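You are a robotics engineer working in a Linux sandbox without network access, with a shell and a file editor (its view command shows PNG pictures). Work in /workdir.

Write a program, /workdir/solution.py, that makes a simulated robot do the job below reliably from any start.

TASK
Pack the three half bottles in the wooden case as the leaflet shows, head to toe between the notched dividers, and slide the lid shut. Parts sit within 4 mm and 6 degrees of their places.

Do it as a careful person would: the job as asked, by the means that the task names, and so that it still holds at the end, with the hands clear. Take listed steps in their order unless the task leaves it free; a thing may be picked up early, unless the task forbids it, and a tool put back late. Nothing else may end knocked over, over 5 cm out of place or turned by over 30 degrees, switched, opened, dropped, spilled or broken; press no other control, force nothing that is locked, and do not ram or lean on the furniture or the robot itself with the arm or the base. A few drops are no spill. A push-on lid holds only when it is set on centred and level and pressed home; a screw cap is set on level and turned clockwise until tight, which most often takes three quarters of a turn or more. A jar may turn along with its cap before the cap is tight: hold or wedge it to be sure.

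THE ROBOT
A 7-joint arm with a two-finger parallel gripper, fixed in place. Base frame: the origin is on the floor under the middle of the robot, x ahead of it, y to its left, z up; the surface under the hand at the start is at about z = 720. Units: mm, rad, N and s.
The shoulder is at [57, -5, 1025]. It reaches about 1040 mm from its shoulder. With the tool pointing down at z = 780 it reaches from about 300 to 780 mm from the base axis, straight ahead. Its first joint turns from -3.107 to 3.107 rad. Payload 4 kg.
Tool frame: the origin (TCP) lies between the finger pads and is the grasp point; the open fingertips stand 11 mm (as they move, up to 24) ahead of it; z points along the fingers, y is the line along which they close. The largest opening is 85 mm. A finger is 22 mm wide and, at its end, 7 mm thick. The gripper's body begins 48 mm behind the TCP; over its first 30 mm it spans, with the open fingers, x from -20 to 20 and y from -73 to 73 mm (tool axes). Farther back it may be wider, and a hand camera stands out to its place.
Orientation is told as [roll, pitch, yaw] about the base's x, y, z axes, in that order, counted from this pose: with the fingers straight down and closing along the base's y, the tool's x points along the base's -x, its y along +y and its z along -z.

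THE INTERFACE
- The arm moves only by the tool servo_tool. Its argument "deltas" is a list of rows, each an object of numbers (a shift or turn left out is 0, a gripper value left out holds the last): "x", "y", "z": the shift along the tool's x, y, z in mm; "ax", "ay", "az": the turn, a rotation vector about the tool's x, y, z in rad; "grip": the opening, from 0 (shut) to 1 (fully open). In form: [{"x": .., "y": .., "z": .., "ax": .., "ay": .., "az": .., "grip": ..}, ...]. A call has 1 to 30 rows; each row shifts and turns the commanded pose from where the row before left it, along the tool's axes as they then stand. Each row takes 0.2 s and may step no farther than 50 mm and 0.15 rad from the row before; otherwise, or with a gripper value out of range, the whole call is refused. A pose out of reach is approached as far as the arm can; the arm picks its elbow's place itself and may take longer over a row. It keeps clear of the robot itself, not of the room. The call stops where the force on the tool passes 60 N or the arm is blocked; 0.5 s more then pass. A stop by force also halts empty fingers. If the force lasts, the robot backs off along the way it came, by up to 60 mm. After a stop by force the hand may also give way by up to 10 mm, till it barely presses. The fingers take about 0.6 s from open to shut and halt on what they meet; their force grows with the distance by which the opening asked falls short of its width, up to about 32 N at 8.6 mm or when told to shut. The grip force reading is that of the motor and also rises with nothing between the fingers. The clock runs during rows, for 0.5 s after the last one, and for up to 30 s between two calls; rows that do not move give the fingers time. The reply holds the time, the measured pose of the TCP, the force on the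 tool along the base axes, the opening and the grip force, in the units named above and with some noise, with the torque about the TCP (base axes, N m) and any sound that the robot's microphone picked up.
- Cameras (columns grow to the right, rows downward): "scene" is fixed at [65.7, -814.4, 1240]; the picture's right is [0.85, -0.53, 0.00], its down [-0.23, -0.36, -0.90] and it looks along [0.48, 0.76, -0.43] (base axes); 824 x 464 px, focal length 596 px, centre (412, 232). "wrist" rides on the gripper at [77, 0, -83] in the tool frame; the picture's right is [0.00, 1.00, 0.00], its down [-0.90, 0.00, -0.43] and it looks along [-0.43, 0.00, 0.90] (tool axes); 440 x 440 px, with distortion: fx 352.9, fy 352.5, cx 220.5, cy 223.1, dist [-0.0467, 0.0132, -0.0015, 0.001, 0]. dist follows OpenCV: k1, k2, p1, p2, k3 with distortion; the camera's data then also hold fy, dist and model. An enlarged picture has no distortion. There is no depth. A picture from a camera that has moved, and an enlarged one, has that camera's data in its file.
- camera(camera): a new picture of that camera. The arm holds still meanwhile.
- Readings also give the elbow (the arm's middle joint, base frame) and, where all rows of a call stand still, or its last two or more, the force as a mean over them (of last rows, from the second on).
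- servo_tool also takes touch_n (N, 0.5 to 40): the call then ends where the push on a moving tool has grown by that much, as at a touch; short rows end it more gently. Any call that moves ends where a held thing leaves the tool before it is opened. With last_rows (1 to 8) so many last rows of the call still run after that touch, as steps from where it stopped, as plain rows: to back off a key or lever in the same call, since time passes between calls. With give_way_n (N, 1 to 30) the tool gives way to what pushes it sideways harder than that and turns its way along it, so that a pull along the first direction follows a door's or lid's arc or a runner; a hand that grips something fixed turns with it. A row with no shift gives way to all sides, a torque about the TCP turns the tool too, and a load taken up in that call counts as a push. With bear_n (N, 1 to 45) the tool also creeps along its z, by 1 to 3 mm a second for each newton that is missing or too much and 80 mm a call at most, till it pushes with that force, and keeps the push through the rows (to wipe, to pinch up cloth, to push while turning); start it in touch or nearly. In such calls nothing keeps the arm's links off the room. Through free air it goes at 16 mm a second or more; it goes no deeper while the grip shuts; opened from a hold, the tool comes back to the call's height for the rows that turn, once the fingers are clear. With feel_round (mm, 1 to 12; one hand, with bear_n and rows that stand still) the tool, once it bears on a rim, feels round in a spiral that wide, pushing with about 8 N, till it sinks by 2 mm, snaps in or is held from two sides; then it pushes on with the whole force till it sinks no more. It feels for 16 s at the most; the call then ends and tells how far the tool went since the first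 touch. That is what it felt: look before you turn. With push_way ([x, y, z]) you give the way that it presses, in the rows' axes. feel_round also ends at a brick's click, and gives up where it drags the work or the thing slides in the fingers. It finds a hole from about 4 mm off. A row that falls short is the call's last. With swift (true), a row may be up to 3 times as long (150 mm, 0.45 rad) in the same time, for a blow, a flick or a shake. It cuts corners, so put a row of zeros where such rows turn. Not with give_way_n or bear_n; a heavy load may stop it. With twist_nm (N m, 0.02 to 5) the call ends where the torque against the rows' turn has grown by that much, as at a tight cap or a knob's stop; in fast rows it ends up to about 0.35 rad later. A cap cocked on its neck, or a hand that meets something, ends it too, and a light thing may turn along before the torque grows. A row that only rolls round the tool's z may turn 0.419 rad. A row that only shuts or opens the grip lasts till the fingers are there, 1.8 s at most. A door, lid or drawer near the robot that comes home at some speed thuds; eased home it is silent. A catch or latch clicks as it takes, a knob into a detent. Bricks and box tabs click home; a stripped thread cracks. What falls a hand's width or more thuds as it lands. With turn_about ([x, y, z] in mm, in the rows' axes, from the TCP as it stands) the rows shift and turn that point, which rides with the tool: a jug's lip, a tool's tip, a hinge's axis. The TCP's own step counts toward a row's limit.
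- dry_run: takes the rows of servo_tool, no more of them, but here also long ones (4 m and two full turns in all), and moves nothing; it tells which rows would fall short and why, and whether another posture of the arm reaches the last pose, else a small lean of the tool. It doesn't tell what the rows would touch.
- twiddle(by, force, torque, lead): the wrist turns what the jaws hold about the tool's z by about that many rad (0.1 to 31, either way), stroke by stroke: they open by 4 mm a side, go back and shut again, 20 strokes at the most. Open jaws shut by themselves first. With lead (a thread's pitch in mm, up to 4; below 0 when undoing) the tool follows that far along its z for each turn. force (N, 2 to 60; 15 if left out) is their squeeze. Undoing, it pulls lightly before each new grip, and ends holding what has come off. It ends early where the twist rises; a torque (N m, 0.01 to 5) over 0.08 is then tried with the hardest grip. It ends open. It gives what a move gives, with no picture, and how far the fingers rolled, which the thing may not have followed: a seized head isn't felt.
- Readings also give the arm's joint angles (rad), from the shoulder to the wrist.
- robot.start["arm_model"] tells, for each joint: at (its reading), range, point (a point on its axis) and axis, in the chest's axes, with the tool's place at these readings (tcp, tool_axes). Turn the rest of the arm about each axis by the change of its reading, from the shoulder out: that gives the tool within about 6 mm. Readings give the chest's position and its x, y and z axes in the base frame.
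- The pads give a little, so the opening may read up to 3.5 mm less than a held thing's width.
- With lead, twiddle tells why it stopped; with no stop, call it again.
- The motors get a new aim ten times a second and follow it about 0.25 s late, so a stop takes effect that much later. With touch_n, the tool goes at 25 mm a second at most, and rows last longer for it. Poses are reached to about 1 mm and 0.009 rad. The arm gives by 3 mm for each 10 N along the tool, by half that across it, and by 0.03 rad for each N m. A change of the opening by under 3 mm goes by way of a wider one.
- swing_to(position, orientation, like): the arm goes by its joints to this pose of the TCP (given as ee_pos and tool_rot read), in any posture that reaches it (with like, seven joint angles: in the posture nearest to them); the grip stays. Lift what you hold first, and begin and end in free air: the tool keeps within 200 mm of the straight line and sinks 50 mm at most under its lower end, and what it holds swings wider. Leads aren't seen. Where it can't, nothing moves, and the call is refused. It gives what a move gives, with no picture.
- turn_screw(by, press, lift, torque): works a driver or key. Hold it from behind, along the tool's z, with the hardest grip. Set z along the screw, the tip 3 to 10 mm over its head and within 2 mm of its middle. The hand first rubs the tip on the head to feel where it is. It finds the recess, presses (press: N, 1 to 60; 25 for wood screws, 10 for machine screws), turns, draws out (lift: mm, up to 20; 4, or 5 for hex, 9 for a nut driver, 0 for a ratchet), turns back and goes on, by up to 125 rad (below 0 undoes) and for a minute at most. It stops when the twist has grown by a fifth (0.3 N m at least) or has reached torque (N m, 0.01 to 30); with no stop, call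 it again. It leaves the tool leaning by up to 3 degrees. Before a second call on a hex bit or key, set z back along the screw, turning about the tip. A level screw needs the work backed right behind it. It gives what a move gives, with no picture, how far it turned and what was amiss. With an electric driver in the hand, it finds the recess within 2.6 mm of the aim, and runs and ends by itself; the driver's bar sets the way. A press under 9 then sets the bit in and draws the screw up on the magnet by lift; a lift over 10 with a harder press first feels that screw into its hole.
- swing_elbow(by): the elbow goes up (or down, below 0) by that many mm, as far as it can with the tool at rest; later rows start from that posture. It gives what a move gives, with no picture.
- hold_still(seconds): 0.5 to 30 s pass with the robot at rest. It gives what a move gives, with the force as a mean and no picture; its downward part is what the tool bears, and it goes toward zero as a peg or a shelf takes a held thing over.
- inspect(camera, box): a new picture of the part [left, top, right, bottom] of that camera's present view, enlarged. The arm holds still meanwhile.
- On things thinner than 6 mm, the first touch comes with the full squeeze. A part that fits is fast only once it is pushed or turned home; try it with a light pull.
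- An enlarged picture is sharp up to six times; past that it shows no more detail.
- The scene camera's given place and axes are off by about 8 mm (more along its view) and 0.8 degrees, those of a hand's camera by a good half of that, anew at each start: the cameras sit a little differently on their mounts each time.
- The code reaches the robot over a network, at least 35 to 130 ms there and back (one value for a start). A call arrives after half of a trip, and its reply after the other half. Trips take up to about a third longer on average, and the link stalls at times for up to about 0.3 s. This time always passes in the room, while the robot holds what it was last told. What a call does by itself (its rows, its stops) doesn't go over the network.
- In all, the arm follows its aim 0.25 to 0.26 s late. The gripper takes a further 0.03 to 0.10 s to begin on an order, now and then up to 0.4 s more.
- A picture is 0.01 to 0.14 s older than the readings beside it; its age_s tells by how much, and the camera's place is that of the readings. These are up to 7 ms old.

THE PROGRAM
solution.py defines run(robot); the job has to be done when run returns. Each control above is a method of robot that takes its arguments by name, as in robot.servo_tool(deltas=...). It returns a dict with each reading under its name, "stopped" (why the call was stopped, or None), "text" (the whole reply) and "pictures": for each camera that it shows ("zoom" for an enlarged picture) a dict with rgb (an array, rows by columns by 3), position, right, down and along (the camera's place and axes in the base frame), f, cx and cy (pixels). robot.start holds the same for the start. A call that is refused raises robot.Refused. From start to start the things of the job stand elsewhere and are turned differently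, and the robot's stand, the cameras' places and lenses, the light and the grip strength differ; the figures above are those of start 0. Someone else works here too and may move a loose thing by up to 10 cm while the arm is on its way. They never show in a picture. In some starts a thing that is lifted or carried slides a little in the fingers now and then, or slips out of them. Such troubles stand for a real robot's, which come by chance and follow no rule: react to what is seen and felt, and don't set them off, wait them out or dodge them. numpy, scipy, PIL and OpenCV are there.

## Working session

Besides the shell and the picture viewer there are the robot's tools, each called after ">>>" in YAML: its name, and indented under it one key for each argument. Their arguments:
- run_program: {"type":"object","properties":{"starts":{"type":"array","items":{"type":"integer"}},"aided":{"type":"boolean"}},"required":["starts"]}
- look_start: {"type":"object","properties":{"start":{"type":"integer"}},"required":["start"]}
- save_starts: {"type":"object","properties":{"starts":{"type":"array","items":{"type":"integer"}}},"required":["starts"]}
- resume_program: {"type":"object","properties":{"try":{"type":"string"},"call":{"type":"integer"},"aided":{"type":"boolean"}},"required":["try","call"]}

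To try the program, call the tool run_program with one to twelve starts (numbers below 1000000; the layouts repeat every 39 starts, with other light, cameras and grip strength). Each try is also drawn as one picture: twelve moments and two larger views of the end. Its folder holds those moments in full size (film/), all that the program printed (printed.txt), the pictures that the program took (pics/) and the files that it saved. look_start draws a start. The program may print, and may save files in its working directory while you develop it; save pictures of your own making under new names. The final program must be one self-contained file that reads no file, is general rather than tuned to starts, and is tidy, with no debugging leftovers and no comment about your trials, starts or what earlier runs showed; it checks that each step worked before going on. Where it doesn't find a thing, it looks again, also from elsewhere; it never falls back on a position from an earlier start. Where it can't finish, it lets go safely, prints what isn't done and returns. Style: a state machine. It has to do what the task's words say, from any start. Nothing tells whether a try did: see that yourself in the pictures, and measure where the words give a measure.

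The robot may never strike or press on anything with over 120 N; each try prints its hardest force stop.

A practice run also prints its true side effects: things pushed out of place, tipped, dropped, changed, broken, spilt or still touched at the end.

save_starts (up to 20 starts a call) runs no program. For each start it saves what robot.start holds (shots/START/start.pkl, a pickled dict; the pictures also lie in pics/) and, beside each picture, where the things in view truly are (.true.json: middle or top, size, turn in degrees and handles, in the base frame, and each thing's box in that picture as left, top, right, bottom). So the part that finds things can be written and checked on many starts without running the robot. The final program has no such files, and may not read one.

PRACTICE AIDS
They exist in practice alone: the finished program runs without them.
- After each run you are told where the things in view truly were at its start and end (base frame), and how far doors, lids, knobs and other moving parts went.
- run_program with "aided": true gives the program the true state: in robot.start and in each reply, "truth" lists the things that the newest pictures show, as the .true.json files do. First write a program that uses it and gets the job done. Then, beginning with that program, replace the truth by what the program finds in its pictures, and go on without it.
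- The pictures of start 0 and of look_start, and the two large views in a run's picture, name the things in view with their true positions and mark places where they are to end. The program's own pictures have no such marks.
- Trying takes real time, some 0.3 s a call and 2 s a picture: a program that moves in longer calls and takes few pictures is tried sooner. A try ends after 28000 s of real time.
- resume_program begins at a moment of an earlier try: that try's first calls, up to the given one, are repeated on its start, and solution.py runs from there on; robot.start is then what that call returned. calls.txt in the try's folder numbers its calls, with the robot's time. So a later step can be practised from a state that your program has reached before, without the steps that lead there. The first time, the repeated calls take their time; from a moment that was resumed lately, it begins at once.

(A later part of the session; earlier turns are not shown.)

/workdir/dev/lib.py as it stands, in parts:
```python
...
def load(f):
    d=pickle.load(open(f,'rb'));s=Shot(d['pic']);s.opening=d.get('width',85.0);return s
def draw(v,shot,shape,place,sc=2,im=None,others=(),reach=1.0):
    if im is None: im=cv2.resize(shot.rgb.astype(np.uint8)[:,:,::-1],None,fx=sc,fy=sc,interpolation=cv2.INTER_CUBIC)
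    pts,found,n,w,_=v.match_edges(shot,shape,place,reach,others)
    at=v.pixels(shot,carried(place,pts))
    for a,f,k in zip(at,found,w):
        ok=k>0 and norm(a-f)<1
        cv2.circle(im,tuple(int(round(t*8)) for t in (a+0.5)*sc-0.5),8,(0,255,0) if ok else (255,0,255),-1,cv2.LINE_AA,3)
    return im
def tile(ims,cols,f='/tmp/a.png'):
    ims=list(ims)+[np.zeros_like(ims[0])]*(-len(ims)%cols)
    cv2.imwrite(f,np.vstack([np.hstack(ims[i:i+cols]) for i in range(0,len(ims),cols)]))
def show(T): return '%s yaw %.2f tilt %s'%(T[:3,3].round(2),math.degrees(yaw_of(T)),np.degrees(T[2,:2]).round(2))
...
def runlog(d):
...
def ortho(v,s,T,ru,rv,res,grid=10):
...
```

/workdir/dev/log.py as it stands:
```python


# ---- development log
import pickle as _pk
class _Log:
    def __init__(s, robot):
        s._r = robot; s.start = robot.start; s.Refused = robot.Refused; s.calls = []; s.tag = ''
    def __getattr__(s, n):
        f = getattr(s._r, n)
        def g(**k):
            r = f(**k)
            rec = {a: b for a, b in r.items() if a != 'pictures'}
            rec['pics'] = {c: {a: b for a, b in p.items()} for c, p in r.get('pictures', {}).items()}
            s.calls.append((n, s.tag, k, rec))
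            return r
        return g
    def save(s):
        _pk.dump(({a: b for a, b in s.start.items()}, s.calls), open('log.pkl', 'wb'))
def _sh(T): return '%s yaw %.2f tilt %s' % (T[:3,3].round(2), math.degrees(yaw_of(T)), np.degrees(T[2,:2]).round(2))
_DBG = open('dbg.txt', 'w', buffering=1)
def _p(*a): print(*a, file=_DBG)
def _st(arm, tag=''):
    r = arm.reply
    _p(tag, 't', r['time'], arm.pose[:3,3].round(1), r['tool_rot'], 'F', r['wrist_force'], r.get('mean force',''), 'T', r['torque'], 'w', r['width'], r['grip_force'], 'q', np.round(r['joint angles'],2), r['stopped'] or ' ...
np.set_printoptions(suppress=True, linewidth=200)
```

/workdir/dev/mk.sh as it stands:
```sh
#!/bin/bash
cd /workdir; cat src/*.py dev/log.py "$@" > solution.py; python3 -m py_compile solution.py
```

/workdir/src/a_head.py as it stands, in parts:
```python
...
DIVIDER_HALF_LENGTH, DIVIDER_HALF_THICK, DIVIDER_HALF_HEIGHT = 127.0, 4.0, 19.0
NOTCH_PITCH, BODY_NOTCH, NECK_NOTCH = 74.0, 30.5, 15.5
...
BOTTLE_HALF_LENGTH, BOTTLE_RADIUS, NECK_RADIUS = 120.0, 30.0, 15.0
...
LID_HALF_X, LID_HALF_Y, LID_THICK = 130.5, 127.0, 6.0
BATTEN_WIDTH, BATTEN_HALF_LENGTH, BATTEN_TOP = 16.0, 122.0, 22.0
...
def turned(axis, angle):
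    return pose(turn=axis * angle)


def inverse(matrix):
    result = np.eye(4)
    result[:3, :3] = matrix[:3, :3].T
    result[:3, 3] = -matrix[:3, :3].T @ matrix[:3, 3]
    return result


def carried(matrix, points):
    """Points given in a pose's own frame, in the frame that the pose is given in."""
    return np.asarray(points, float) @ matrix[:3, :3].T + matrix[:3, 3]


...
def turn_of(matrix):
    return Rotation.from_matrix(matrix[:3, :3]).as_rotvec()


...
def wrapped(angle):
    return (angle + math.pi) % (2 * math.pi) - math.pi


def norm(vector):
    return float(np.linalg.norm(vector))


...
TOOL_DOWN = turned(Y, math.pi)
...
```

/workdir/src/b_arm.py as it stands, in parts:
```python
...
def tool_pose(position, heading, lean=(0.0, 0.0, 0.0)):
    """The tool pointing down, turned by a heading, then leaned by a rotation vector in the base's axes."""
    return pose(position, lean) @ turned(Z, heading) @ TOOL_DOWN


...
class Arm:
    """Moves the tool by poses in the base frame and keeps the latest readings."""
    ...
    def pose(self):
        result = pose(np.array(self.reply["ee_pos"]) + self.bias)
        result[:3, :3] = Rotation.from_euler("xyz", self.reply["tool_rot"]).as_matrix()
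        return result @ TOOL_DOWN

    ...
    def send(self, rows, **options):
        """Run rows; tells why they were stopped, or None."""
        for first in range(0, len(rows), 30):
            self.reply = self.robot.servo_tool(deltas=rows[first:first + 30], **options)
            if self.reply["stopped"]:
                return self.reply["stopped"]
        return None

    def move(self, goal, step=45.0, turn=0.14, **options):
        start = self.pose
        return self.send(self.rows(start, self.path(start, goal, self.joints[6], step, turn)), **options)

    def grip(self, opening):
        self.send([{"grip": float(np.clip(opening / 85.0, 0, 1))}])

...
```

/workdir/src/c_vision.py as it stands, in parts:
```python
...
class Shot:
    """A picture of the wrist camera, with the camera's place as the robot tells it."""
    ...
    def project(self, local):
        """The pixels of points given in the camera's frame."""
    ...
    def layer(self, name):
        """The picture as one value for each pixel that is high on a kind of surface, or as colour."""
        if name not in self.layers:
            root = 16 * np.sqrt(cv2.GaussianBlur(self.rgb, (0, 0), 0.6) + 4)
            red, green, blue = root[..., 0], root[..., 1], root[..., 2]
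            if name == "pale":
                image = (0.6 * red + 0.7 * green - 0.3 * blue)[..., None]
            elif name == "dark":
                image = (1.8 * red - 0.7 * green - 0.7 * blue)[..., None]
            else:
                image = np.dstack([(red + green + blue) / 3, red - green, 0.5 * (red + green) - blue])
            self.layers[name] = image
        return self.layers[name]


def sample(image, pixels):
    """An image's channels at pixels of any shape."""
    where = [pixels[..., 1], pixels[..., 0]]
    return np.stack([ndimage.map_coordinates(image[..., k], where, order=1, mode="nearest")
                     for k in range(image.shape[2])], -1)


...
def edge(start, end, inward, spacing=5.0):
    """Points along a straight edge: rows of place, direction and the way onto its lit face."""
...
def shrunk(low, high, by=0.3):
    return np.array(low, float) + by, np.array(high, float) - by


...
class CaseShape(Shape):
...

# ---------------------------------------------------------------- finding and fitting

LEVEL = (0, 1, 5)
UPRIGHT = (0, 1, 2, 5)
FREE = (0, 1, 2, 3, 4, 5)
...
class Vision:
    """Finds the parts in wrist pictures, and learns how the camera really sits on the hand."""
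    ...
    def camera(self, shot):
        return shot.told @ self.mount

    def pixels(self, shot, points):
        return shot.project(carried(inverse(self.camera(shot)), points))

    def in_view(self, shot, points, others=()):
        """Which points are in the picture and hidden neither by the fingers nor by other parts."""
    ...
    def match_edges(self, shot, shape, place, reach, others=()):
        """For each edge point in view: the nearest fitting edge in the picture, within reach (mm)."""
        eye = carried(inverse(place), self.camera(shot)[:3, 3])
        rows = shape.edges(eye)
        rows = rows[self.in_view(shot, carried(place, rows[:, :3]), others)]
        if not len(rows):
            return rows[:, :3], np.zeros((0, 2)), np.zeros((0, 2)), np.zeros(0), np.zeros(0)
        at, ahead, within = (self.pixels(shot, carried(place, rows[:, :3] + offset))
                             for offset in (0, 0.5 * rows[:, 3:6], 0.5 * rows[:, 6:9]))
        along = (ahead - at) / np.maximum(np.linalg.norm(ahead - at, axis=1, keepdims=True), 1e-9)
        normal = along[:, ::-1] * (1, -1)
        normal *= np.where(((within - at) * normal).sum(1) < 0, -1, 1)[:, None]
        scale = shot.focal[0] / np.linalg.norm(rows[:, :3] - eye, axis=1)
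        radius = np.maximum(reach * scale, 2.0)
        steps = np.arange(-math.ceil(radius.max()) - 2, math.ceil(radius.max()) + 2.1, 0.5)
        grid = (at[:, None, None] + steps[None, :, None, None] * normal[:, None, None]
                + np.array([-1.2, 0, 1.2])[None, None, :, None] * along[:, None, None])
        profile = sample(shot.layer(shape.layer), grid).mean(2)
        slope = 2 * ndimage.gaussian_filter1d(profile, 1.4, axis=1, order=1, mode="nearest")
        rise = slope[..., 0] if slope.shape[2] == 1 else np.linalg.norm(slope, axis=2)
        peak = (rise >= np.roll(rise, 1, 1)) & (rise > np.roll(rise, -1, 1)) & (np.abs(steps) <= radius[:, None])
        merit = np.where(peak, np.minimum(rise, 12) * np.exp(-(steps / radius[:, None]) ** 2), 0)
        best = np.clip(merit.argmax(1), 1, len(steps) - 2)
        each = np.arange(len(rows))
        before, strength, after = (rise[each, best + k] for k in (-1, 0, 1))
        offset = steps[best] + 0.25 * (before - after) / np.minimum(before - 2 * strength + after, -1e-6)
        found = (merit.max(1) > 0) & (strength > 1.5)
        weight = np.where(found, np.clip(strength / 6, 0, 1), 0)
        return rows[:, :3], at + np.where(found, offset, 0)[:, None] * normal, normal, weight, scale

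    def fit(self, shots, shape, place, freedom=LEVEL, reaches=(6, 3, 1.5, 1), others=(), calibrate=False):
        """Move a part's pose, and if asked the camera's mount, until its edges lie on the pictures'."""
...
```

View /tmp/a.png

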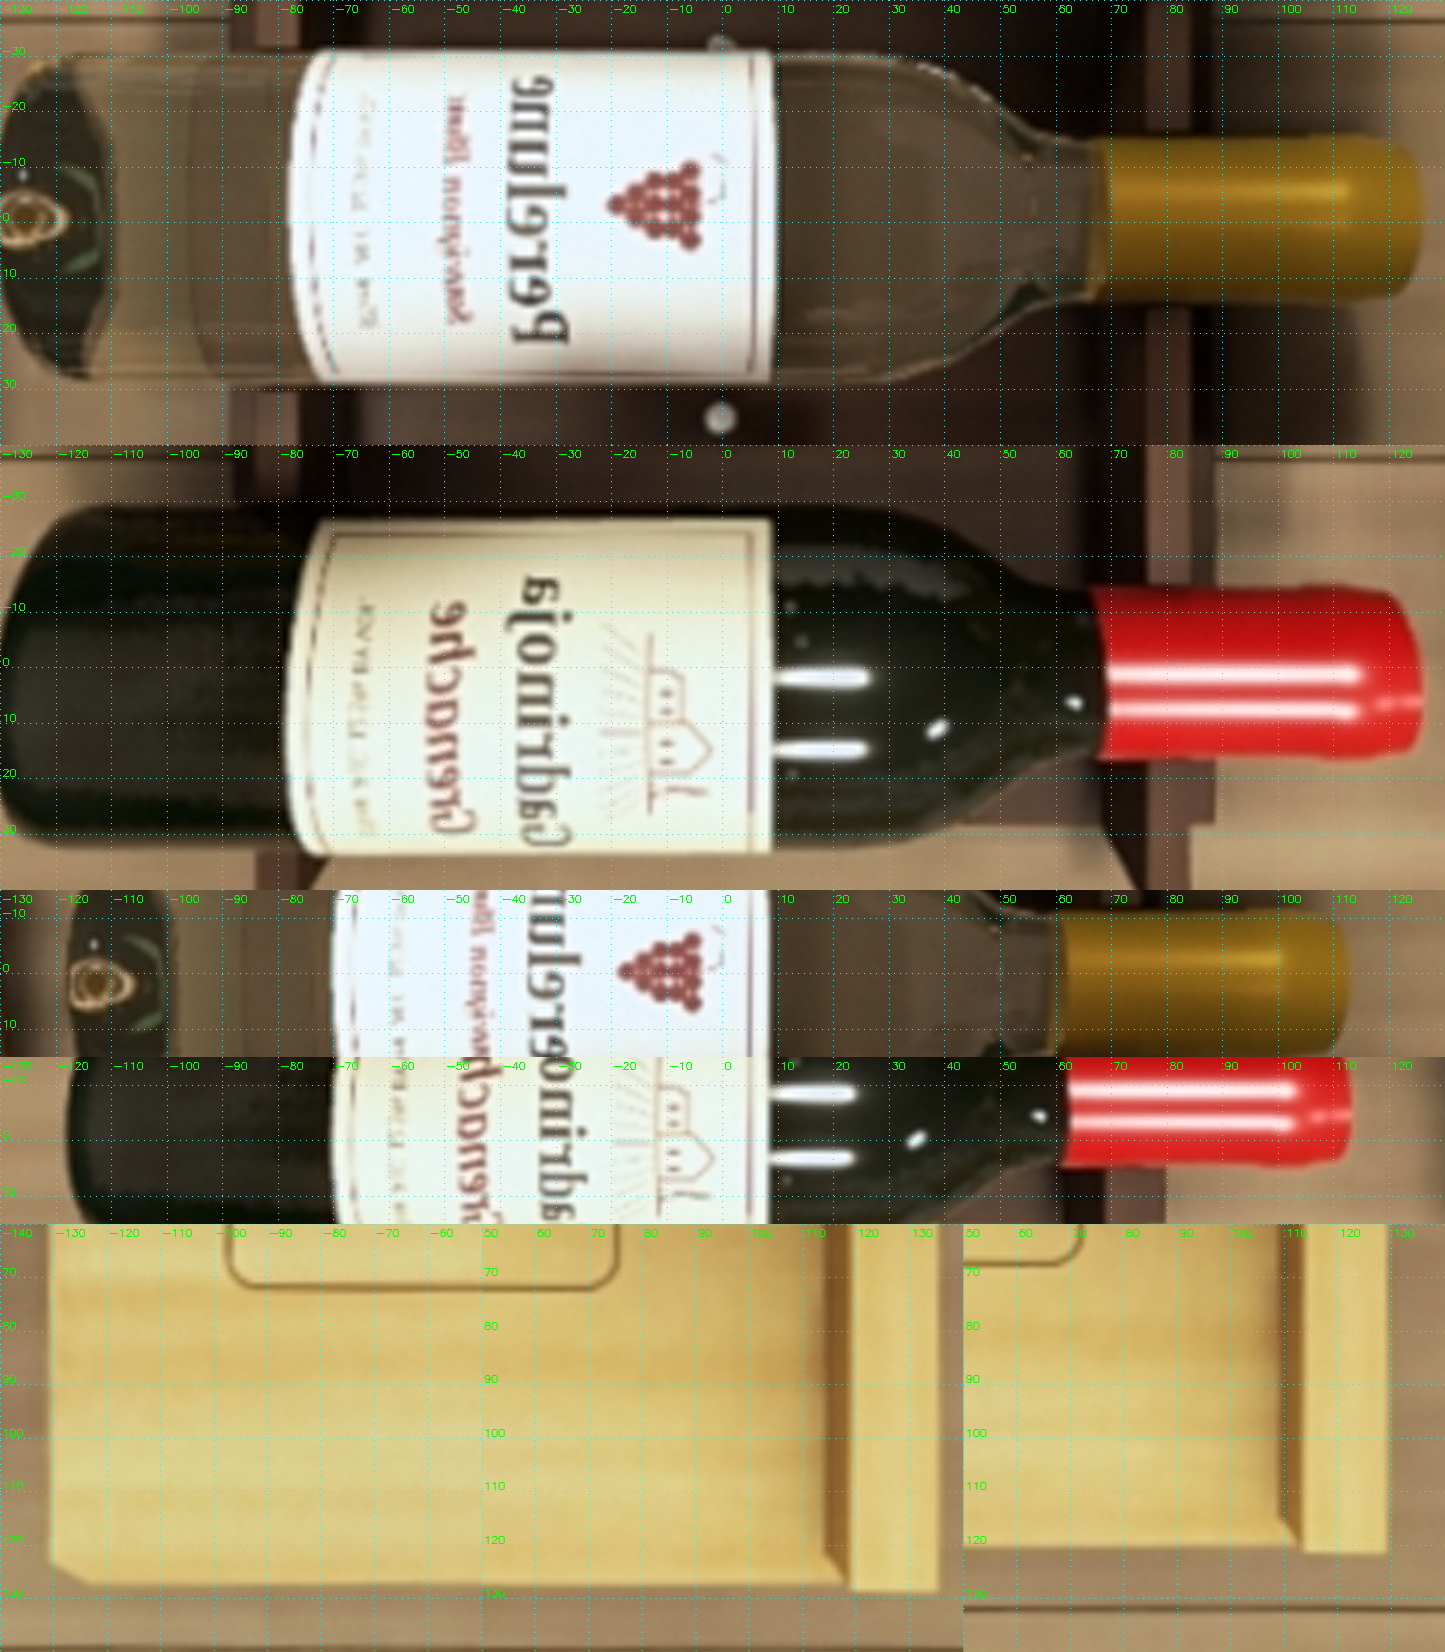

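```bash
cd /workdir; python3 - <<'EOF'
s=open('src/c_vision.py').read()
new='''

def arc(centre, radius, first, second, angles, inward):
    """Points on a circle in the plane of two directions, as rows like those of an edge."""
    cos, sin = np.cos(angles)[:, None], np.sin(angles)[:, None]
    return np.c_[centre + radius * (cos * first + sin * second), cos * second - sin * first,
                 np.tile(inward, (len(angles), 1))]


class DividerShape(Shape):
    """A standing divider: dark ones have two wide notches, pale ones have one."""

    symmetry = 2
    plane = DIVIDER_HALF_HEIGHT

    def __init__(self, layer, notches_up):
        self.layer, self.notches_up = layer, notches_up
        outer, middle = (BODY_NOTCH, NECK_NOTCH) if layer == "dark" else (NECK_NOTCH, BODY_NOTCH)
        self.notches = [(-NOTCH_PITCH, outer), (0.0, middle), (NOTCH_PITCH, outer)]
        self.land = (middle + NOTCH_PITCH - outer) / 2
        end, half, top = DIVIDER_HALF_LENGTH - 1.0, DIVIDER_HALF_THICK, DIVIDER_HALF_HEIGHT
        stops = [-end, *(x + s * r for x, r in self.notches for s in (-1, 1) if notches_up), end]
        edges = []
        for start, stop in zip(stops[::2], stops[1::2]):
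            edges += [edge((start + 2, s * half, top), (stop - 2, s * half, top), -s * Y, 4.0) for s in (-1, 1)]
            edges += [edge((x, -2.5, top), (x, 2.5, top), s * X, 1.0) for x, s in ((start, 1), (stop, -1))]
        if notches_up:
            edges += [arc(np.array([x, s * half, top]), r, -Z, X, np.linspace(-0.9, 0.9, round(r / 2.5)), -s * Y)
                      for x, r in self.notches for s in (-1, 1)]
        super().__init__(edges, [shrunk((-end, -half, -top), (end, half, -11.5 if notches_up else top))])


class LidShape(Shape):
    plane = LID_THICK

    def __init__(self):
        a, b, top = LID_HALF_X, LID_HALF_Y, LID_THICK
        inner, half = a - BATTEN_WIDTH, BATTEN_HALF_LENGTH
        edges = [edge((-a, 6 - b, top), (-a, b - 6, top), X),
                 edge((a, 2 - half, BATTEN_TOP), (a, half - 2, BATTEN_TOP), -X),
                 edge((inner, 2 - half, BATTEN_TOP), (inner, half - 2, BATTEN_TOP), X)]
        for s in (-1, 1):
            edges.append(edge((10 - a, s * b, top), (inner - 5, s * b, top), -s * Y))
            edges.append(edge((inner + 2, s * half, BATTEN_TOP), (a - 2, s * half, BATTEN_TOP), -s * Y, 3.0))
        super().__init__(edges, [shrunk((-a, -b, 0), (a, b, top)), shrunk((inner, -half, 0), (a, half, BATTEN_TOP))])

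    def outline(self):
        rows = self.points[self.points[:, 6] <= 0]
        return np.vstack([rows, self.points[self.points[:, 0] == -LID_HALF_X]])


class BottleShape(Shape):
    """A lying bottle: its silhouette, and the rims of its label and its capsule."""

    layer = "colour"
    PROFILE = np.array([(-113, 30), (26, 30), (33, 28.8), (40, 26.2), (46, 22.5), (52, 18), (57, 15.3),
                        (64, 14.3), (117, 14.6)])
    LABEL, CAPSULE = (-71.5, 8.3), (65.0, 119.5)

    def __init__(self):
        self.boxes = [((-120, -25, -25), (35, 25, 25)), ((35, -13, -13), (120, 13, 13))]

    def edges(self, eye):
        distance = math.hypot(eye[1], eye[2])
        toward = np.array([0, eye[1], eye[2]]) / distance
        across = np.cross(X, toward)
        x = np.r_[np.arange(-112, 28, 5.0), np.arange(30, 64, 5.0), np.arange(68, 117, 2.5)]
        radius = np.interp(x, *self.PROFILE.T)
        slope = (np.interp(x + 2, *self.PROFILE.T) - np.interp(x - 2, *self.PROFILE.T)) / 4
        cos = np.clip((radius + slope * (eye[0] - x)) / distance, -0.9, 0.9)[:, None]
        rows = []
        for s in (-1, 1):
            outward = cos * toward + s * np.sqrt(1 - cos ** 2) * across
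            rows.append(np.c_[x[:, None] * X + radius[:, None] * outward, X + slope[:, None] * outward, -outward])
        for x, radius, count in [*((x, BOTTLE_RADIUS, 16) for x in self.LABEL), (self.CAPSULE[0], 14.4, 10)]:
            rows.append(arc(x * X, radius, toward, across, np.linspace(-0.9, 0.9, count), X))
        tip_side = toward if eye[0] < BOTTLE_HALF_LENGTH else -toward
        rows.append(arc(self.CAPSULE[1] * X, 13.7, tip_side, across, np.linspace(-0.8, 0.8, 8), X))
        return np.vstack(rows)

    def outline(self):
        return self.edges(np.array([0, 0, 1e4]))


# ---------------------------------------------------------------- finding and fitting
'''
s=s.replace("\n\n# ---------------------------------------------------------------- finding and fitting\n",new)
s+='''
    def search(self, shots, shape, height, count, cell=2.5):
        """Level poses, at a height, at which the pictures look most like the shape; best first."""
        eyes = np.array([self.camera(shot)[:2, 3] for shot in shots])
        low, high = eyes.min(0) - 420, eyes.max(0) + 420
        columns, rows = (fft.next_fast_len(int(n)) for n in (high - low) / cell)
        x, y = np.meshgrid(low[0] + cell * np.arange(columns), low[1] + cell * np.arange(rows))
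        ground = np.dstack([x, y, np.full_like(x, height + shape.plane)])
        signed = shape.layer != "colour"
        field, cover = np.zeros(x.shape, np.complex64), np.zeros(x.shape, np.float32)
        for shot in shots:
            flat = sample(shot.layer(shape.layer), self.pixels(shot, ground))
            slope = (ndimage.gaussian_filter(flat, (0.8, 0.8, 0), order=(0, 1, 0))
                     + 1j * ndimage.gaussian_filter(flat, (0.8, 0.8, 0), order=(1, 0, 0)))
            slope = slope[..., 0] if signed else (slope ** 2).sum(2)
            weight = ndimage.binary_erosion(self.in_view(shot, ground), iterations=2)
            field += weight * slope / (np.abs(slope) + (4 if signed else 12))
            cover += weight
        spectrum = fft.fft2(ndimage.gaussian_filter(field / np.maximum(cover, 1), 0.6))
        outline = shape.outline()
        places = outline[:, 0] + 1j * outline[:, 1]
        normals = 1j * (outline[:, 3] + 1j * outline[:, 4])
        normals *= np.sign(normals.real * outline[:, 6] + normals.imag * outline[:, 7]) / np.abs(normals)
        peaks = []
        for yaw in np.arange(0, 2 * math.pi / shape.symmetry, math.radians(2.5)):
            turn = np.exp(1j * yaw)
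            cells = np.round(places * turn / cell)
            template = np.zeros(x.shape, np.complex64)
            np.add.at(template, (cells.imag.astype(int), cells.real.astype(int)),
                      (normals * turn) ** (1 if signed else 2) / len(places))
            score = np.ascontiguousarray(fft.ifft2(spectrum * np.conj(fft.fft2(template))).real)
            tops = (score >= cv2.dilate(score, np.ones((9, 9), np.uint8))) & (score > max(0.1, 0.5 * score.max()))
            peaks += [(score[r, c], x[r, c], y[r, c], yaw) for r, c in np.argwhere(tops)]
        chosen = []
        for _, px, py, yaw in sorted(peaks, reverse=True):
            if all(math.hypot(px - qx, py - qy) > 12 or abs(wrapped(shape.symmetry * (yaw - other))) > 0.4
                   for qx, qy, other in chosen):
                chosen.append((px, py, yaw))
                if len(chosen) == count:
                    break
        return [pose((px, py, height), yaw * Z) for px, py, yaw in chosen]

    def capsule_colour(self, shots, place):
        """Which wine a bottle holds, by the colour of its capsule; None where that is none of them."""
        colours = []
        for shot in shots:
            eye = carried(inverse(place), self.camera(shot)[:3, 3])
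            toward = eye * (0, 1, 1) / math.hypot(eye[1], eye[2])
            points = carried(place, np.vstack([
                arc(x * X, NECK_RADIUS, toward, np.cross(X, toward), np.linspace(-0.7, 0.7, 5), X)[:, :3]
                for x in np.linspace(72, 114, 8)]))
            colours += list(sample(shot.rgb, self.pixels(shot, points[self.in_view(shot, points)])))
        if len(colours) < 10:
            return None
        red, green, blue = np.median(colours, axis=0) + 1
        if green < 0.45 * red and blue < 0.45 * red:
            return "red"
        if blue < 0.45 * green:
            return "white"
        return "rose" if blue > 0.75 * red and blue > 70 else None
'''
open('src/c_vision.py','w').write(s)
EOF
cat > dev/t4.py <<'EOF'
exec(open('/workdir/dev/lib.py').read())
import time
M=pickle.load(open('/workdir/dev/M.pkl','rb'))
for st in map(int,sys.argv[1:]):
    start,calls,S,tr=runlog(f'/workdir/runs/006_start{st}');v=Vision()
    print('start',st,[(k[0][:6],t['centre'][:2]) for k,t in tr.items()])
    t=time.time();C=CaseShape()
    for T in v.search(S[:3],C,720,5):
        f=v.fit(S[:3],C,T,UPRIGHT,(10,6,3,2,1));print('  case',show(T),show(f.pose),round(f.share,2),f.seen)
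    print(time.time()-t);v.mount=M[st][0];oth=[(C.boxes,M[st][1])]
    for name,sh,z,n in [('lid',LidShape(),746,4),('bottle',BottleShape(),763,7)]+[((l,u),DividerShape(l,u),745,3) for l in('dark','pale') for u in (True,False)]:
        t=time.time()
        for T in v.search(S[:3],sh,z,n):
            f=v.fit(S[:3],sh,T,LEVEL,(8,4,2,1),oth);print('  ',name,T[:2,3].round(),show(f.pose)[:-12],round(f.share,2),f.seen,round(f.scatter,2),v.capsule_colour(S[:3],f.pose) if name=='bottle' else '')
EOF
time python3 dev/t4.py 2 15
```

```text
start 2 [('wooden', [685.0, 51.0]), ('wide n', [510.0, 350.0]), ('wide n', [550.0, 350.0]), ('narrow', [510.0, -250.0]), ('narrow', [550.0, -250.0]), ('red wi', [784.0, 350.0]), ('white ', [710.0, 350.0]), ('rose w', [636.0, 350.0]), ('slidin', [717.0, -264.0]), ('leafle', [983.0, 147.0])]
  case [685.2  55.4 720. ] yaw -5.00 tilt [0. 0.] [683.94  52.7  710.05] yaw -5.46 tilt [0. 0.] 0.66 527
  case [ 650.2 -239.6  720. ] yaw 0.00 tilt [0. 0.] [ 648.08 -238.8   717.25] yaw 0.05 tilt [0. 0.] 0.3 515
  case [ 680.2 -239.6  720. ] yaw 0.00 tilt [0. 0.] [ 683.7  -241.08  713.9 ] yaw -0.01 tilt [0. 0.] 0.42 406
  case [ 647.7 -237.1  720. ] yaw 90.00 tilt [0. 0.] [ 647.22 -237.73  720.31] yaw 90.06 tilt [0. 0.] 0.19 496
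  case [682.7  50.4 720. ] yaw -95.00 tilt [0. 0.] [681.81  50.85 710.07] yaw -95.47 tilt [0. 0.] 0.87 533
3.2165729999542236
   lid [ 718. -265.] [ 717.16 -263.1   746.  ] yaw -89.97  1.0 242 0.26 
   lid [668.  35.] [671.25  35.07 746.  ] yaw 84.59  0.42 341 0.21 
   lid [ 718. -265.] [ 717.38 -267.78  746.  ] yaw 90.01  0.52 284 0.1 
   lid [668.  35.] [669.16  35.   746.  ] yaw -95.45  0.32 297 0.29 
   bottle [638. 350.] [636.94 349.47 763.  ] yaw -89.92  0.85 235 0.34 rose
   bottle [713. 350.] [711.04 350.87 763.  ] yaw 89.89  0.83 213 0.31 white
   bottle [786. 350.] [786.22 349.81 763.  ] yaw -90.54  0.91 195 0.34 red
   bottle [528. 200.] [529.59 196.29 763.  ] yaw 88.00  0.44 293 0.5 None
   bottle [638. 415.] [637.03 412.52 763.  ] yaw 90.23  0.5 173 0.36 None
   bottle [531. 278.] [529.99 274.06 763.  ] yaw 89.01  0.48 260 0.38 None
   bottle [528. 183.] [530.13 182.49 763.  ] yaw 88.45  0.4 282 0.4 None
   ('dark', True) [511. 350.] [510.94 349.54 745.  ] yaw 90.03  0.68 210 0.38 
   ('dark', True) [551. 348.] [549.74 349.64 745.  ] yaw 89.92  0.57 208 0.36 
   ('dark', True) [ 513. -250.] [ 512.69 -248.97  745.  ] yaw 91.26  0.3 210 0.36 
   ('dark', False) [551. 350.] [551.06 349.6  745.  ] yaw 89.91  0.9 194 0.39 
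   ('dark', False) [513. 348.] [514.58 349.26 745.  ] yaw 89.84  0.59 195 0.42 
   ('dark', False) [ 551. -250.] [ 550.83 -249.87  745.  ] yaw 89.91  0.94 193 0.38 
   ('pale', True) [ 511. -250.] [ 510.72 -249.76  745.  ] yaw 90.04  0.93 218 0.3 
   ('pale', True) [ 551. -250.] [ 550.48 -249.51  745.  ] yaw 89.95  0.69 218 0.39 
   ('pale', True) [ 551. -177.] [ 550.45 -181.79  745.  ] yaw 89.84  0.48 218 0.42 
   ('pale', False) [ 551. -250.] [ 550.79 -249.76  745.  ] yaw 90.02  1.0 193 0.26 
   ('pale', False) [ 513. -250.] [ 511.8  -249.75  745.  ] yaw 90.69  0.49 195 0.35 
   ('pale', False) [ 551. -267.] [ 550.79 -269.63  745.  ] yaw 90.02  0.87 183 0.23 
start 15 [('wooden', [597.0, 101.0]), ('wide n', [460.0, 400.0]), ('wide n', [500.0, 400.0]), ('narrow', [460.0, -200.0]), ('narrow', [500.0, -200.0]), ('red wi', [734.0, 400.0]), ('white ', [660.0, 400.0]), ('rose w', [586.0, 400.0]), ('slidin', [667.0, -214.0]), ('leafle', [936.0, 244.0])]
  case [600.2 100.2 720. ] yaw -92.50 tilt [0. 0.] [599.5   99.45 721.9 ] yaw -91.71 tilt [0. 0.] 0.94 689
  case [600.2 100.2 720. ] yaw 87.50 tilt [0. 0.] [599.61 102.13 722.  ] yaw 88.22 tilt [0. 0.] 0.55 690
  case [597.7 100.2 720. ] yaw 177.50 tilt [0. 0.] [597.63 101.59 721.92] yaw 178.25 tilt [0. 0.] 0.64 699
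  case [600.2 100.2 720. ] yaw -2.50 tilt [0. 0.] [602.15 100.59 724.12] yaw -1.73 tilt [0. 0.] 0.65 695
  case [ 642.7 -199.8  720. ] yaw 0.00 tilt [0. 0.] [ 641.88 -203.66  708.56] yaw 0.08 tilt [0. 0.] 0.42 610
3.151625633239746
   lid [ 665. -213.] [ 666.65 -216.09  746.  ] yaw 90.07  0.47 396 0.12 
   lid [ 668. -213.] [ 666.68 -212.88  746.  ] yaw -89.95  0.94 345 0.29 
   lid [570.  89.] [569.65  88.98 746.  ] yaw -91.93  0.61 276 0.23 
   lid [570.  87.] [569.33  83.32 746.  ] yaw 88.09  0.35 365 0.3 
   bottle [735. 402.] [734.57 400.68 763.  ] yaw -89.70  0.73 203 0.38 red
   bottle [660. 404.] [661.04 401.14 763.  ] yaw 90.17  0.81 178 0.35 white
   bottle [585. 402.] [586.51 399.83 763.  ] yaw -90.03  0.92 208 0.38 rose
   bottle [735. 469.] [733.67 463.37 763.  ] yaw 90.62  0.51 160 0.37 None
   bottle [738. 457.] [734.69 457.58 763.  ] yaw -83.86  0.33 160 0.49 None
   bottle [675. 402.] [674.67 399.93 763.  ] yaw 80.69  0.36 177 0.5 None
   bottle [720. 402.] [720.81 399.8  763.  ] yaw -81.93  0.37 203 0.47 red
   ('dark', True) [460. 399.] [460.28 400.78 745.  ] yaw 90.13  0.67 158 0.36 
   ('dark', True) [503. 399.] [496.37 399.93 745.  ] yaw 90.06  0.41 182 0.49 
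   ('dark', True) [ 503. -198.] [ 499.22 -198.44  745.  ] yaw 89.99  0.3 227 0.43 
   ('dark', False) [500. 399.] [500.74 399.77 745.  ] yaw 89.90  0.58 171 0.36 
   ('dark', False) [ 500. -198.] [ 499.01 -198.23  745.  ] yaw 90.08  0.48 215 0.26 
   ('dark', False) [ 465. -196.] [ 468.59 -196.9   745.  ] yaw 90.09  0.49 189 0.29 
   ('pale', True) [ 460. -198.] [ 460.   -199.07  745.  ] yaw 89.97  0.86 178 0.29 
   ('pale', True) [ 500. -198.] [ 499.95 -198.84  745.  ] yaw 89.98  0.48 228 0.4 
   ('pale', True) [ 665. -336.] [ 663.79 -340.01  745.  ] yaw 0.01  0.22 144 0.11 
   ('pale', False) [ 500. -198.] [ 499.98 -198.82  745.  ] yaw 90.00  0.86 215 0.38 
   ('pale', False) [ 665. -336.] [ 663.8  -332.19  745.  ] yaw -0.01  0.49 134 0.1 
   ('pale', False) [ 463. -198.] [ 460.07 -199.39  745.  ] yaw 89.98  0.47 162 0.19 
real	0m34.210s
user	0m32.481s
sys	0m1.885s
```

```bash
cd /workdir; cat > dev/t5.py <<'EOF'
exec(open('/workdir/dev/lib.py').read())
M=pickle.load(open('/workdir/dev/M.pkl','rb'));ims=[]
for st in (2,15):
    start,calls,S,tr=runlog(f'/workdir/runs/006_start{st}');v=Vision();v.mount=M[st][0]
    for k in ((0,11) if st==2 else (2,11)):
        im=None
        for up in (True,False):
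            sh=DividerShape('dark',up);t=tr['wide notched divider',0 if up else 180]
            f=v.fit([S[k]],sh,pose(t['centre'],Z*math.pi/2),LEVEL,(3,2,1));print(st,k,up,show(f.pose),f.share,f.scatter)
            im=draw(v,S[k],sh,f.pose,5,im)
        c=(v.pixels(S[k],np.array(t['centre'])-(20,0,0))*5).astype(int)
        im=cv2.copyMakeBorder(im,900,900,900,900,0)
        ims.append(im[900+c[1]-190:900+c[1]+190,900+c[0]-850:900+c[0]+300])
tile(ims,1)
EOF
python3 dev/t5.py
```

```text
2 0 True [510.93 349.29 745.  ] yaw 90.14 tilt [0. 0.] 0.7214285714285714 0.3828706238215251
2 0 False [551.08 349.6  745.  ] yaw 89.97 tilt [0. 0.] 0.9776119402985075 0.41098006749984906
2 11 True [510.92 349.76 745.  ] yaw 90.09 tilt [0. 0.] 0.832 0.40235787764464226
2 11 False [550.55 350.   745.  ] yaw 90.07 tilt [0. 0.] 0.6116504854368932 0.3888014301729374
15 2 True [460.24 400.79 745.  ] yaw 90.13 tilt [0. 0.] 0.6639344262295082 0.3552495779496507
15 2 False [500.57 400.86 745.  ] yaw 89.80 tilt [0. 0.] 0.5373134328358209 0.439741662093467
15 11 True [460.71 400.93 745.  ] yaw 89.96 tilt [0. 0.] 0.7121212121212122 0.41518749568702185
15 11 False [499.94 400.01 745.  ] yaw 90.09 tilt [0. 0.] 0.5740740740740741 0.4654959396286602
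```

View /tmp/a.png

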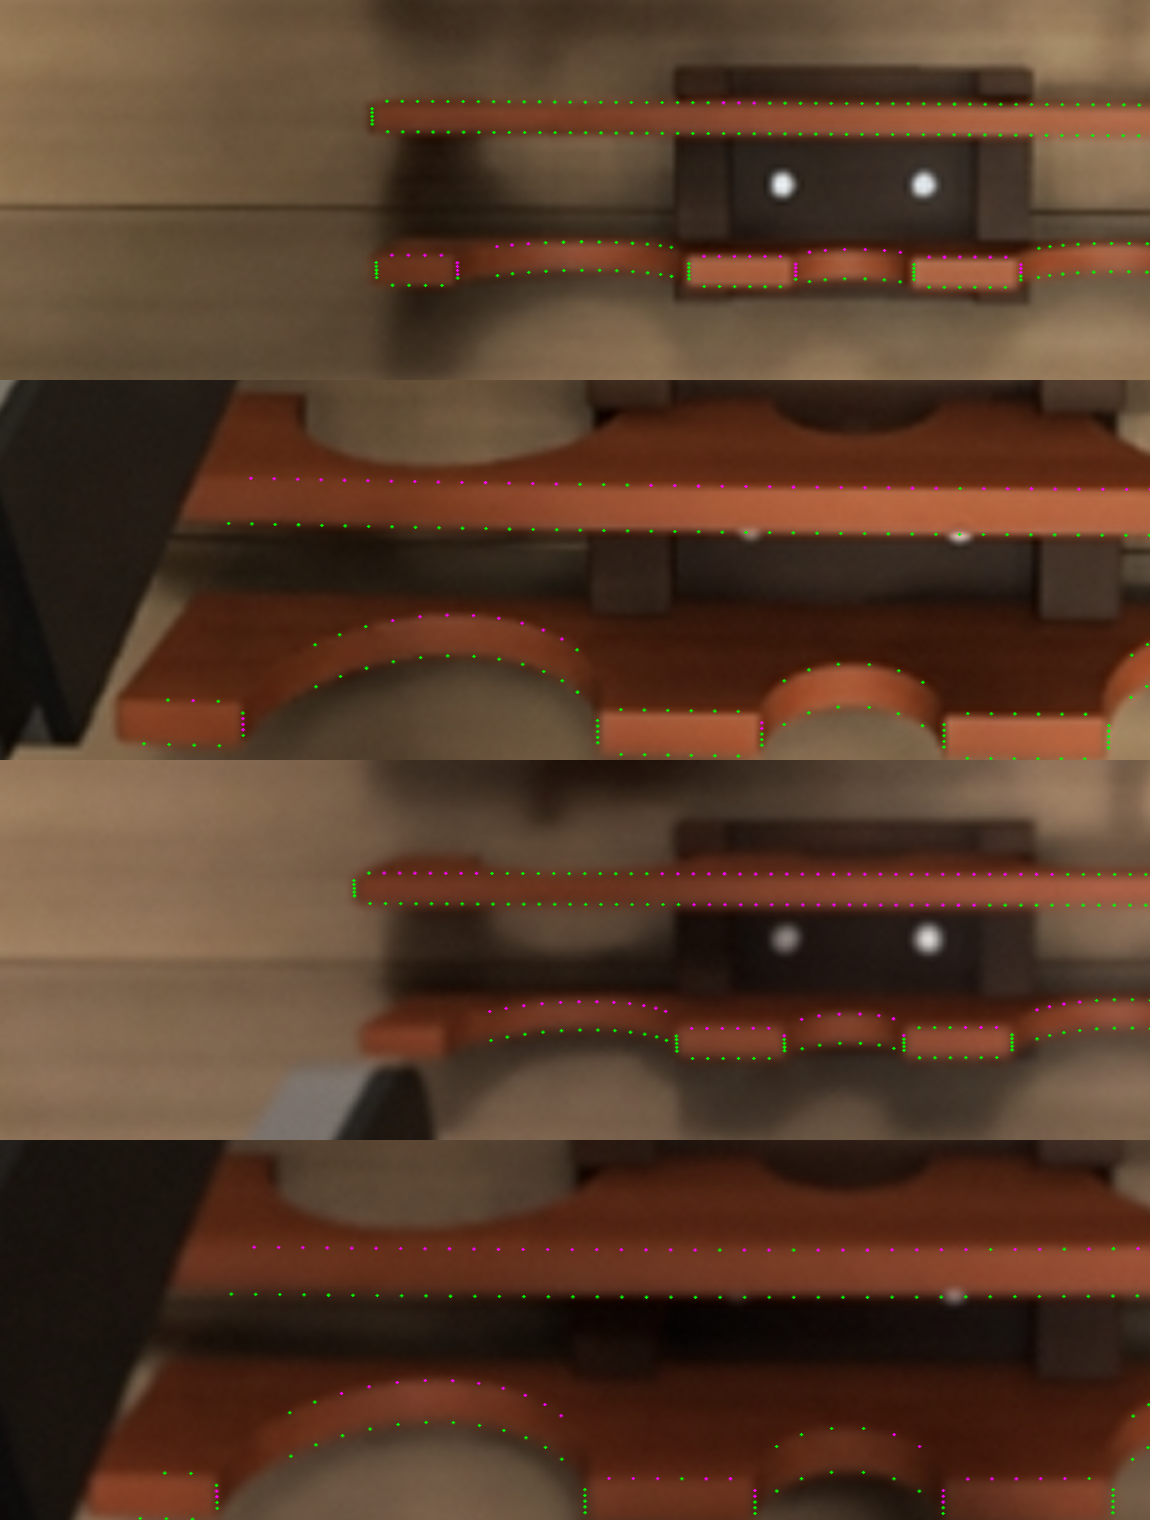

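```bash
cd /workdir; python3 - <<'EOF'
s=open('src/c_vision.py').read()
s=s.replace('''image = (1.8 * red - 0.7 * green - 0.7 * blue)[..., None]''','''image = np.dstack([1.8 * red - 0.9 * green - 0.7 * blue, 0.4 * (red + green + blue)])''')
s=s.replace('''rise = slope[..., 0] if slope.shape[2] == 1 else np.linalg.norm(slope, axis=2)''','''rise = np.linalg.norm(slope if shape.layer == "colour" else np.maximum(slope, 0), axis=2)''')
open('src/c_vision.py','w').write(s)
EOF
python3 dev/t5.py
cat > dev/e2.py <<'EOF'
def run(robot):
    robot = _Log(robot)
    try: _run(robot)
    finally: robot.save()
def _run(robot):
    a = Arm(robot); _st(a)
    a.reply = robot.swing_elbow(by=200); _st(a,'elbow'); _p(a.reply['text'][-200:])
    sc = robot.start['pictures']['scene']; P = np.array([400,-330,960.])
    x = sc['position']-P; x/=norm(x); y = np.cross(-Z,x); y/=norm(y); z=np.cross(x,y)
    T = pose(P); T[:3,:3]=np.c_[x,y,z]
    a.move(T); _st(a); 
    for i in range(4):
        e=inverse(a.pose)@T; _p('err',e[:3,3].round(2),turn_of(e).round(4)); a.move(T)
    s=Shot(sc); u,v=s.project(carried(inverse(s.told),carried(T,(0,0,-40))))
    for w in (85,60,8):
        robot.tag='w%d'%w; a.grip(w); a.send([{},{}]); _st(a); a.shot()
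        robot.inspect(camera='scene',box=[int(u-150),int(v-85),int(u+150),int(v+85)])
    T=T@turned(Z,math.pi/2); a.grip(60); a.move(T); a.move(T); _st(a); robot.tag='side'
    robot.inspect(camera='scene',box=[int(u-200),int(v-140),int(u+200),int(v+85)])
    T=tool_pose((560,0,950),-math.pi); a.move(T); _st(a)
    for d in (0,0.3,0.3,0.5,1,-0.3,-0.5,-1):
        a.send([{'x':d}]); _p(d,(inverse(T)@a.pose)[:3,3].round(2))
    for d in (0.002,0.002,0.004,-0.002,-0.004):
        a.send([{'az':d,'ay':d}]); e=inverse(T)@a.shot().tool; _p(d,e[:3,3].round(2),turn_of(e).round(4),turn_of(inverse(T)@a.pose).round(4))
EOF
dev/mk.sh dev/e2.py
```

```text
2 0 True [510.88 350.09 745.  ] yaw 90.00 tilt [0. 0.] 0.9714285714285714 0.2951446428677316
2 0 False [550.86 349.51 745.  ] yaw 89.91 tilt [0. 0.] 1.0 0.25903828846898225
2 11 True [510.81 349.72 745.  ] yaw 90.05 tilt [0. 0.] 1.0 0.26448302518447914
2 11 False [550.44 350.   745.  ] yaw 90.03 tilt [0. 0.] 0.9805825242718447 0.18456955015933837
15 2 True [460.49 400.62 745.  ] yaw 90.07 tilt [0. 0.] 0.8934426229508197 0.30779961201544986
15 2 False [500.36 400.42 745.  ] yaw 89.92 tilt [0. 0.] 0.9253731343283582 0.35102590955374813
15 11 True [460.74 400.85 745.  ] yaw 89.94 tilt [0. 0.] 0.9696969696969697 0.2693733782170824
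15 11 False [500.24 400.   745.  ] yaw 89.95 tilt [0. 0.] 0.8981481481481481 0.2748014436967398
```

>>> run_program:
  starts: [0]

```text
start 0: the program ran to its end; ended at 50 s after 43 calls; force stops 0; side effects: none; picture: runs/007_start0/film.png
truly, at the start (base frame, mm): wooden case middle [565.0, 5.0, 769.0], turned 178.0 degrees; wide notched divider middle [410.0, 300.0, 745.0], turned -90.0 degrees; wide notched divider middle [450.0, 300.0, 745.0], turned -90.0 degrees; narrow notched divider middle [410.0, -300.0, 745.0], turned -90.0 degrees; narrow notched divider middle [450.0, -300.0, 745.0], turned -90.0 degrees; red wine half bottle middle [684.0, 300.0, 763.0], turned 180.0 degrees; white wine half bottle middle [610.0, 300.0, 763.0], turned 0.0 degrees; rose wine half bottle middle [536.0, 300.0, 763.0], turned 180.0 degrees; sliding lid middle [617.0, -314.0, 757.0], turned -90.0 degrees; leaflet middle [890.0, 147.0, 853.0], turned -90.0 degrees
truly, at the end (base frame, mm): wooden case middle [565.0, 5.0, 769.0], turned 178.0 degrees; wide notched divider middle [410.0, 300.0, 745.0], turned -90.0 degrees; wide notched divider middle [450.0, 300.0, 745.0], turned -90.0 degrees; narrow notched divider middle [410.0, -300.0, 745.0], turned -90.0 degrees; narrow notched divider middle [450.0, -300.0, 745.0], turned -90.0 degrees; red wine half bottle middle [684.0, 300.0, 763.0], turned 180.0 degrees; white wine half bottle middle [610.0, 300.0, 763.0], turned 0.0 degrees; rose wine half bottle middle [536.0, 300.0, 763.0], turned 180.0 degrees; sliding lid middle [617.0, -314.0, 757.0], turned -90.0 degrees; leaflet middle [890.0, 147.0, 853.0], turned -90.0 degrees
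```

```bash
cd /workdir; cat runs/007_start0/dbg.txt | cut -c1-200; cat > dev/t6.py <<'EOF'
exec(open('/workdir/dev/lib.py').read())
start,calls,S,tr=runlog('/workdir/runs/007_start0');v=Vision();ims=[]
for n,tag,k,rec in calls:
    if 'ee_pos' in rec:
        T=pose(rec['ee_pos']);T[:3,:3]=Rotation.from_euler('xyz',rec['tool_rot']).as_matrix();T=T@TOOL_DOWN
    if n=='inspect':
        s=Shot(rec['pics']['zoom']);s.rgb=255*(s.rgb/255)**0.45
        F=T.copy();F[:3,:3]=T[:3,[1,2,0]] if tag!='side' else T[:3,[0,2,1]]
        ims.append(ortho(v,s,F,(-100,100),(-120,40),0.25))
tile(ims,2)
EOF
python3 dev/t6.py
```

```text
 t 0.0 [ 509.5   48.8 1032.6] [0.0, 0.0, 0.0] F [-0.6, -0.5, 0.5]  T [0.02, 0.0, -0.03] w 85.0 0.1 q [-0.56  0.6  -1.16  1.44  0.55  1.46  2.54] 
elbow t 2.0 [ 509.5   48.7 1032.8] [0.0, 0.0, 0.0] F [-0.6, 0.9, -0.3]  T [0.02, 0.0, 0.0] w 85.0 0.0 q [-0.3   0.42 -0.61  1.45  0.24  1.35  2.82] 
, 1.347, 2.817]
elbow: [221.9, -54.8, 1409.8]
out of reach, approached as far as the arm can: row 1
chest position: [-0.0, -0.0, 1024.7]
chest axes: [[1.0, 0.0, 0.0], [0.0, 1.0, 0.0], [0.0, 0.0, 1.0]]
 t 12.3 [ 400.6 -330.9  959. ] [0.0, 0.44, 0.967] F [0.4, 0.3, 0.0]  T [-0.02, -0.01, 0.01] w 85.0 0.1 q [-0.09  0.54  0.63  1.62  0.16  1.06 -1.61] 
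err [ 0.09  1.   -1.04] [-0.0001  0.0041  0.0002]
err [ 0.53 -0.45  0.5 ] [-0.001  -0.0059  0.0021]
err [-0.17  0.   -0.39] [-0.001   0.0041  0.0021]
err [-0.23 -0.16 -0.53] [ 0.0029  0.0021 -0.0061]
 t 17.2 [ 399.9 -329.2  960.7] [0.0, 0.45, 0.969] F [0.5, 0.3, 0.8] [-0.19, -0.07, -0.3] T [0.01, 0.01, -0.05] w 85.0 0.1 q [-0.08  0.54  0.63  1.62  0.16  1.06 -1.62] 
 t 19.4 [ 399.9 -329.2  960.7] [0.0, 0.45, 0.969] F [0.3, -0.1, 0.3] [0.13, -0.18, 0.15] T [0.0, -0.01, 0.01] w 60.5 0.0 q [-0.08  0.54  0.63  1.62  0.16  1.06 -1.62] 
 t 21.7 [ 399.9 -329.2  960.7] [0.0, 0.45, 0.969] F [0.1, -0.2, 0.3] [-0.02, -0.08, -0.14] T [0.0, 0.0, 0.03] w 7.5 0.0 q [-0.08  0.54  0.63  1.62  0.16  1.06 -1.62] 
 t 33.5 [ 400.6 -330.1  960.5] [-0.441, 0.002, -0.605] F [0.7, -0.2, 0.3]  T [0.03, 0.02, 0.04] w 60.4 0.1 q [-0.97  0.62 -0.78  1.58  0.85  1.38  2.5 ] 
 t 39.1 [559.2   1.1 948.7] [0.003, -0.002, 3.14] F [-0.6, 0.0, -0.1]  T [-0.02, 0.03, 0.03] w 60.4 0.1 q [-0.18  0.55 -0.29  1.46  0.17  1.16 -0.14] 
0 [-0.78 -0.73  1.38]
0.3 [0.02 0.07 1.28]
0.3 [-0.08 -0.03  1.38]
0.5 [ 0.72 -0.93  1.08]
1 [ 1.52 -0.53  1.28]
-0.3 [ 1.52 -0.53  1.18]
-0.5 [ 0.32 -0.33  2.28]
-1 [ 0.52 -0.43  2.18]
0.002 [ 0.12 -0.52  2.12] [-0.0041 -0.001   0.0008] [-0.003  -0.002  -0.0004]
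0.002 [ 0.12 -0.52  2.03] [-0.0041 -0.0009  0.0008] [-0.003  -0.002  -0.0004]
0.004 [-0.33 -0.45  2.33] [-0.0092  0.0056  0.0094] [-0.007   0.005   0.0086]
-0.002 [-0.28 -0.48  2.08] [-0.0091  0.0062  0.0097] [-0.007   0.007   0.0086]
-0.004 [-0.06 -0.46  2.15] [-0.0037 -0.0007  0.001 ] [-0.002   0.     -0.0004]
```

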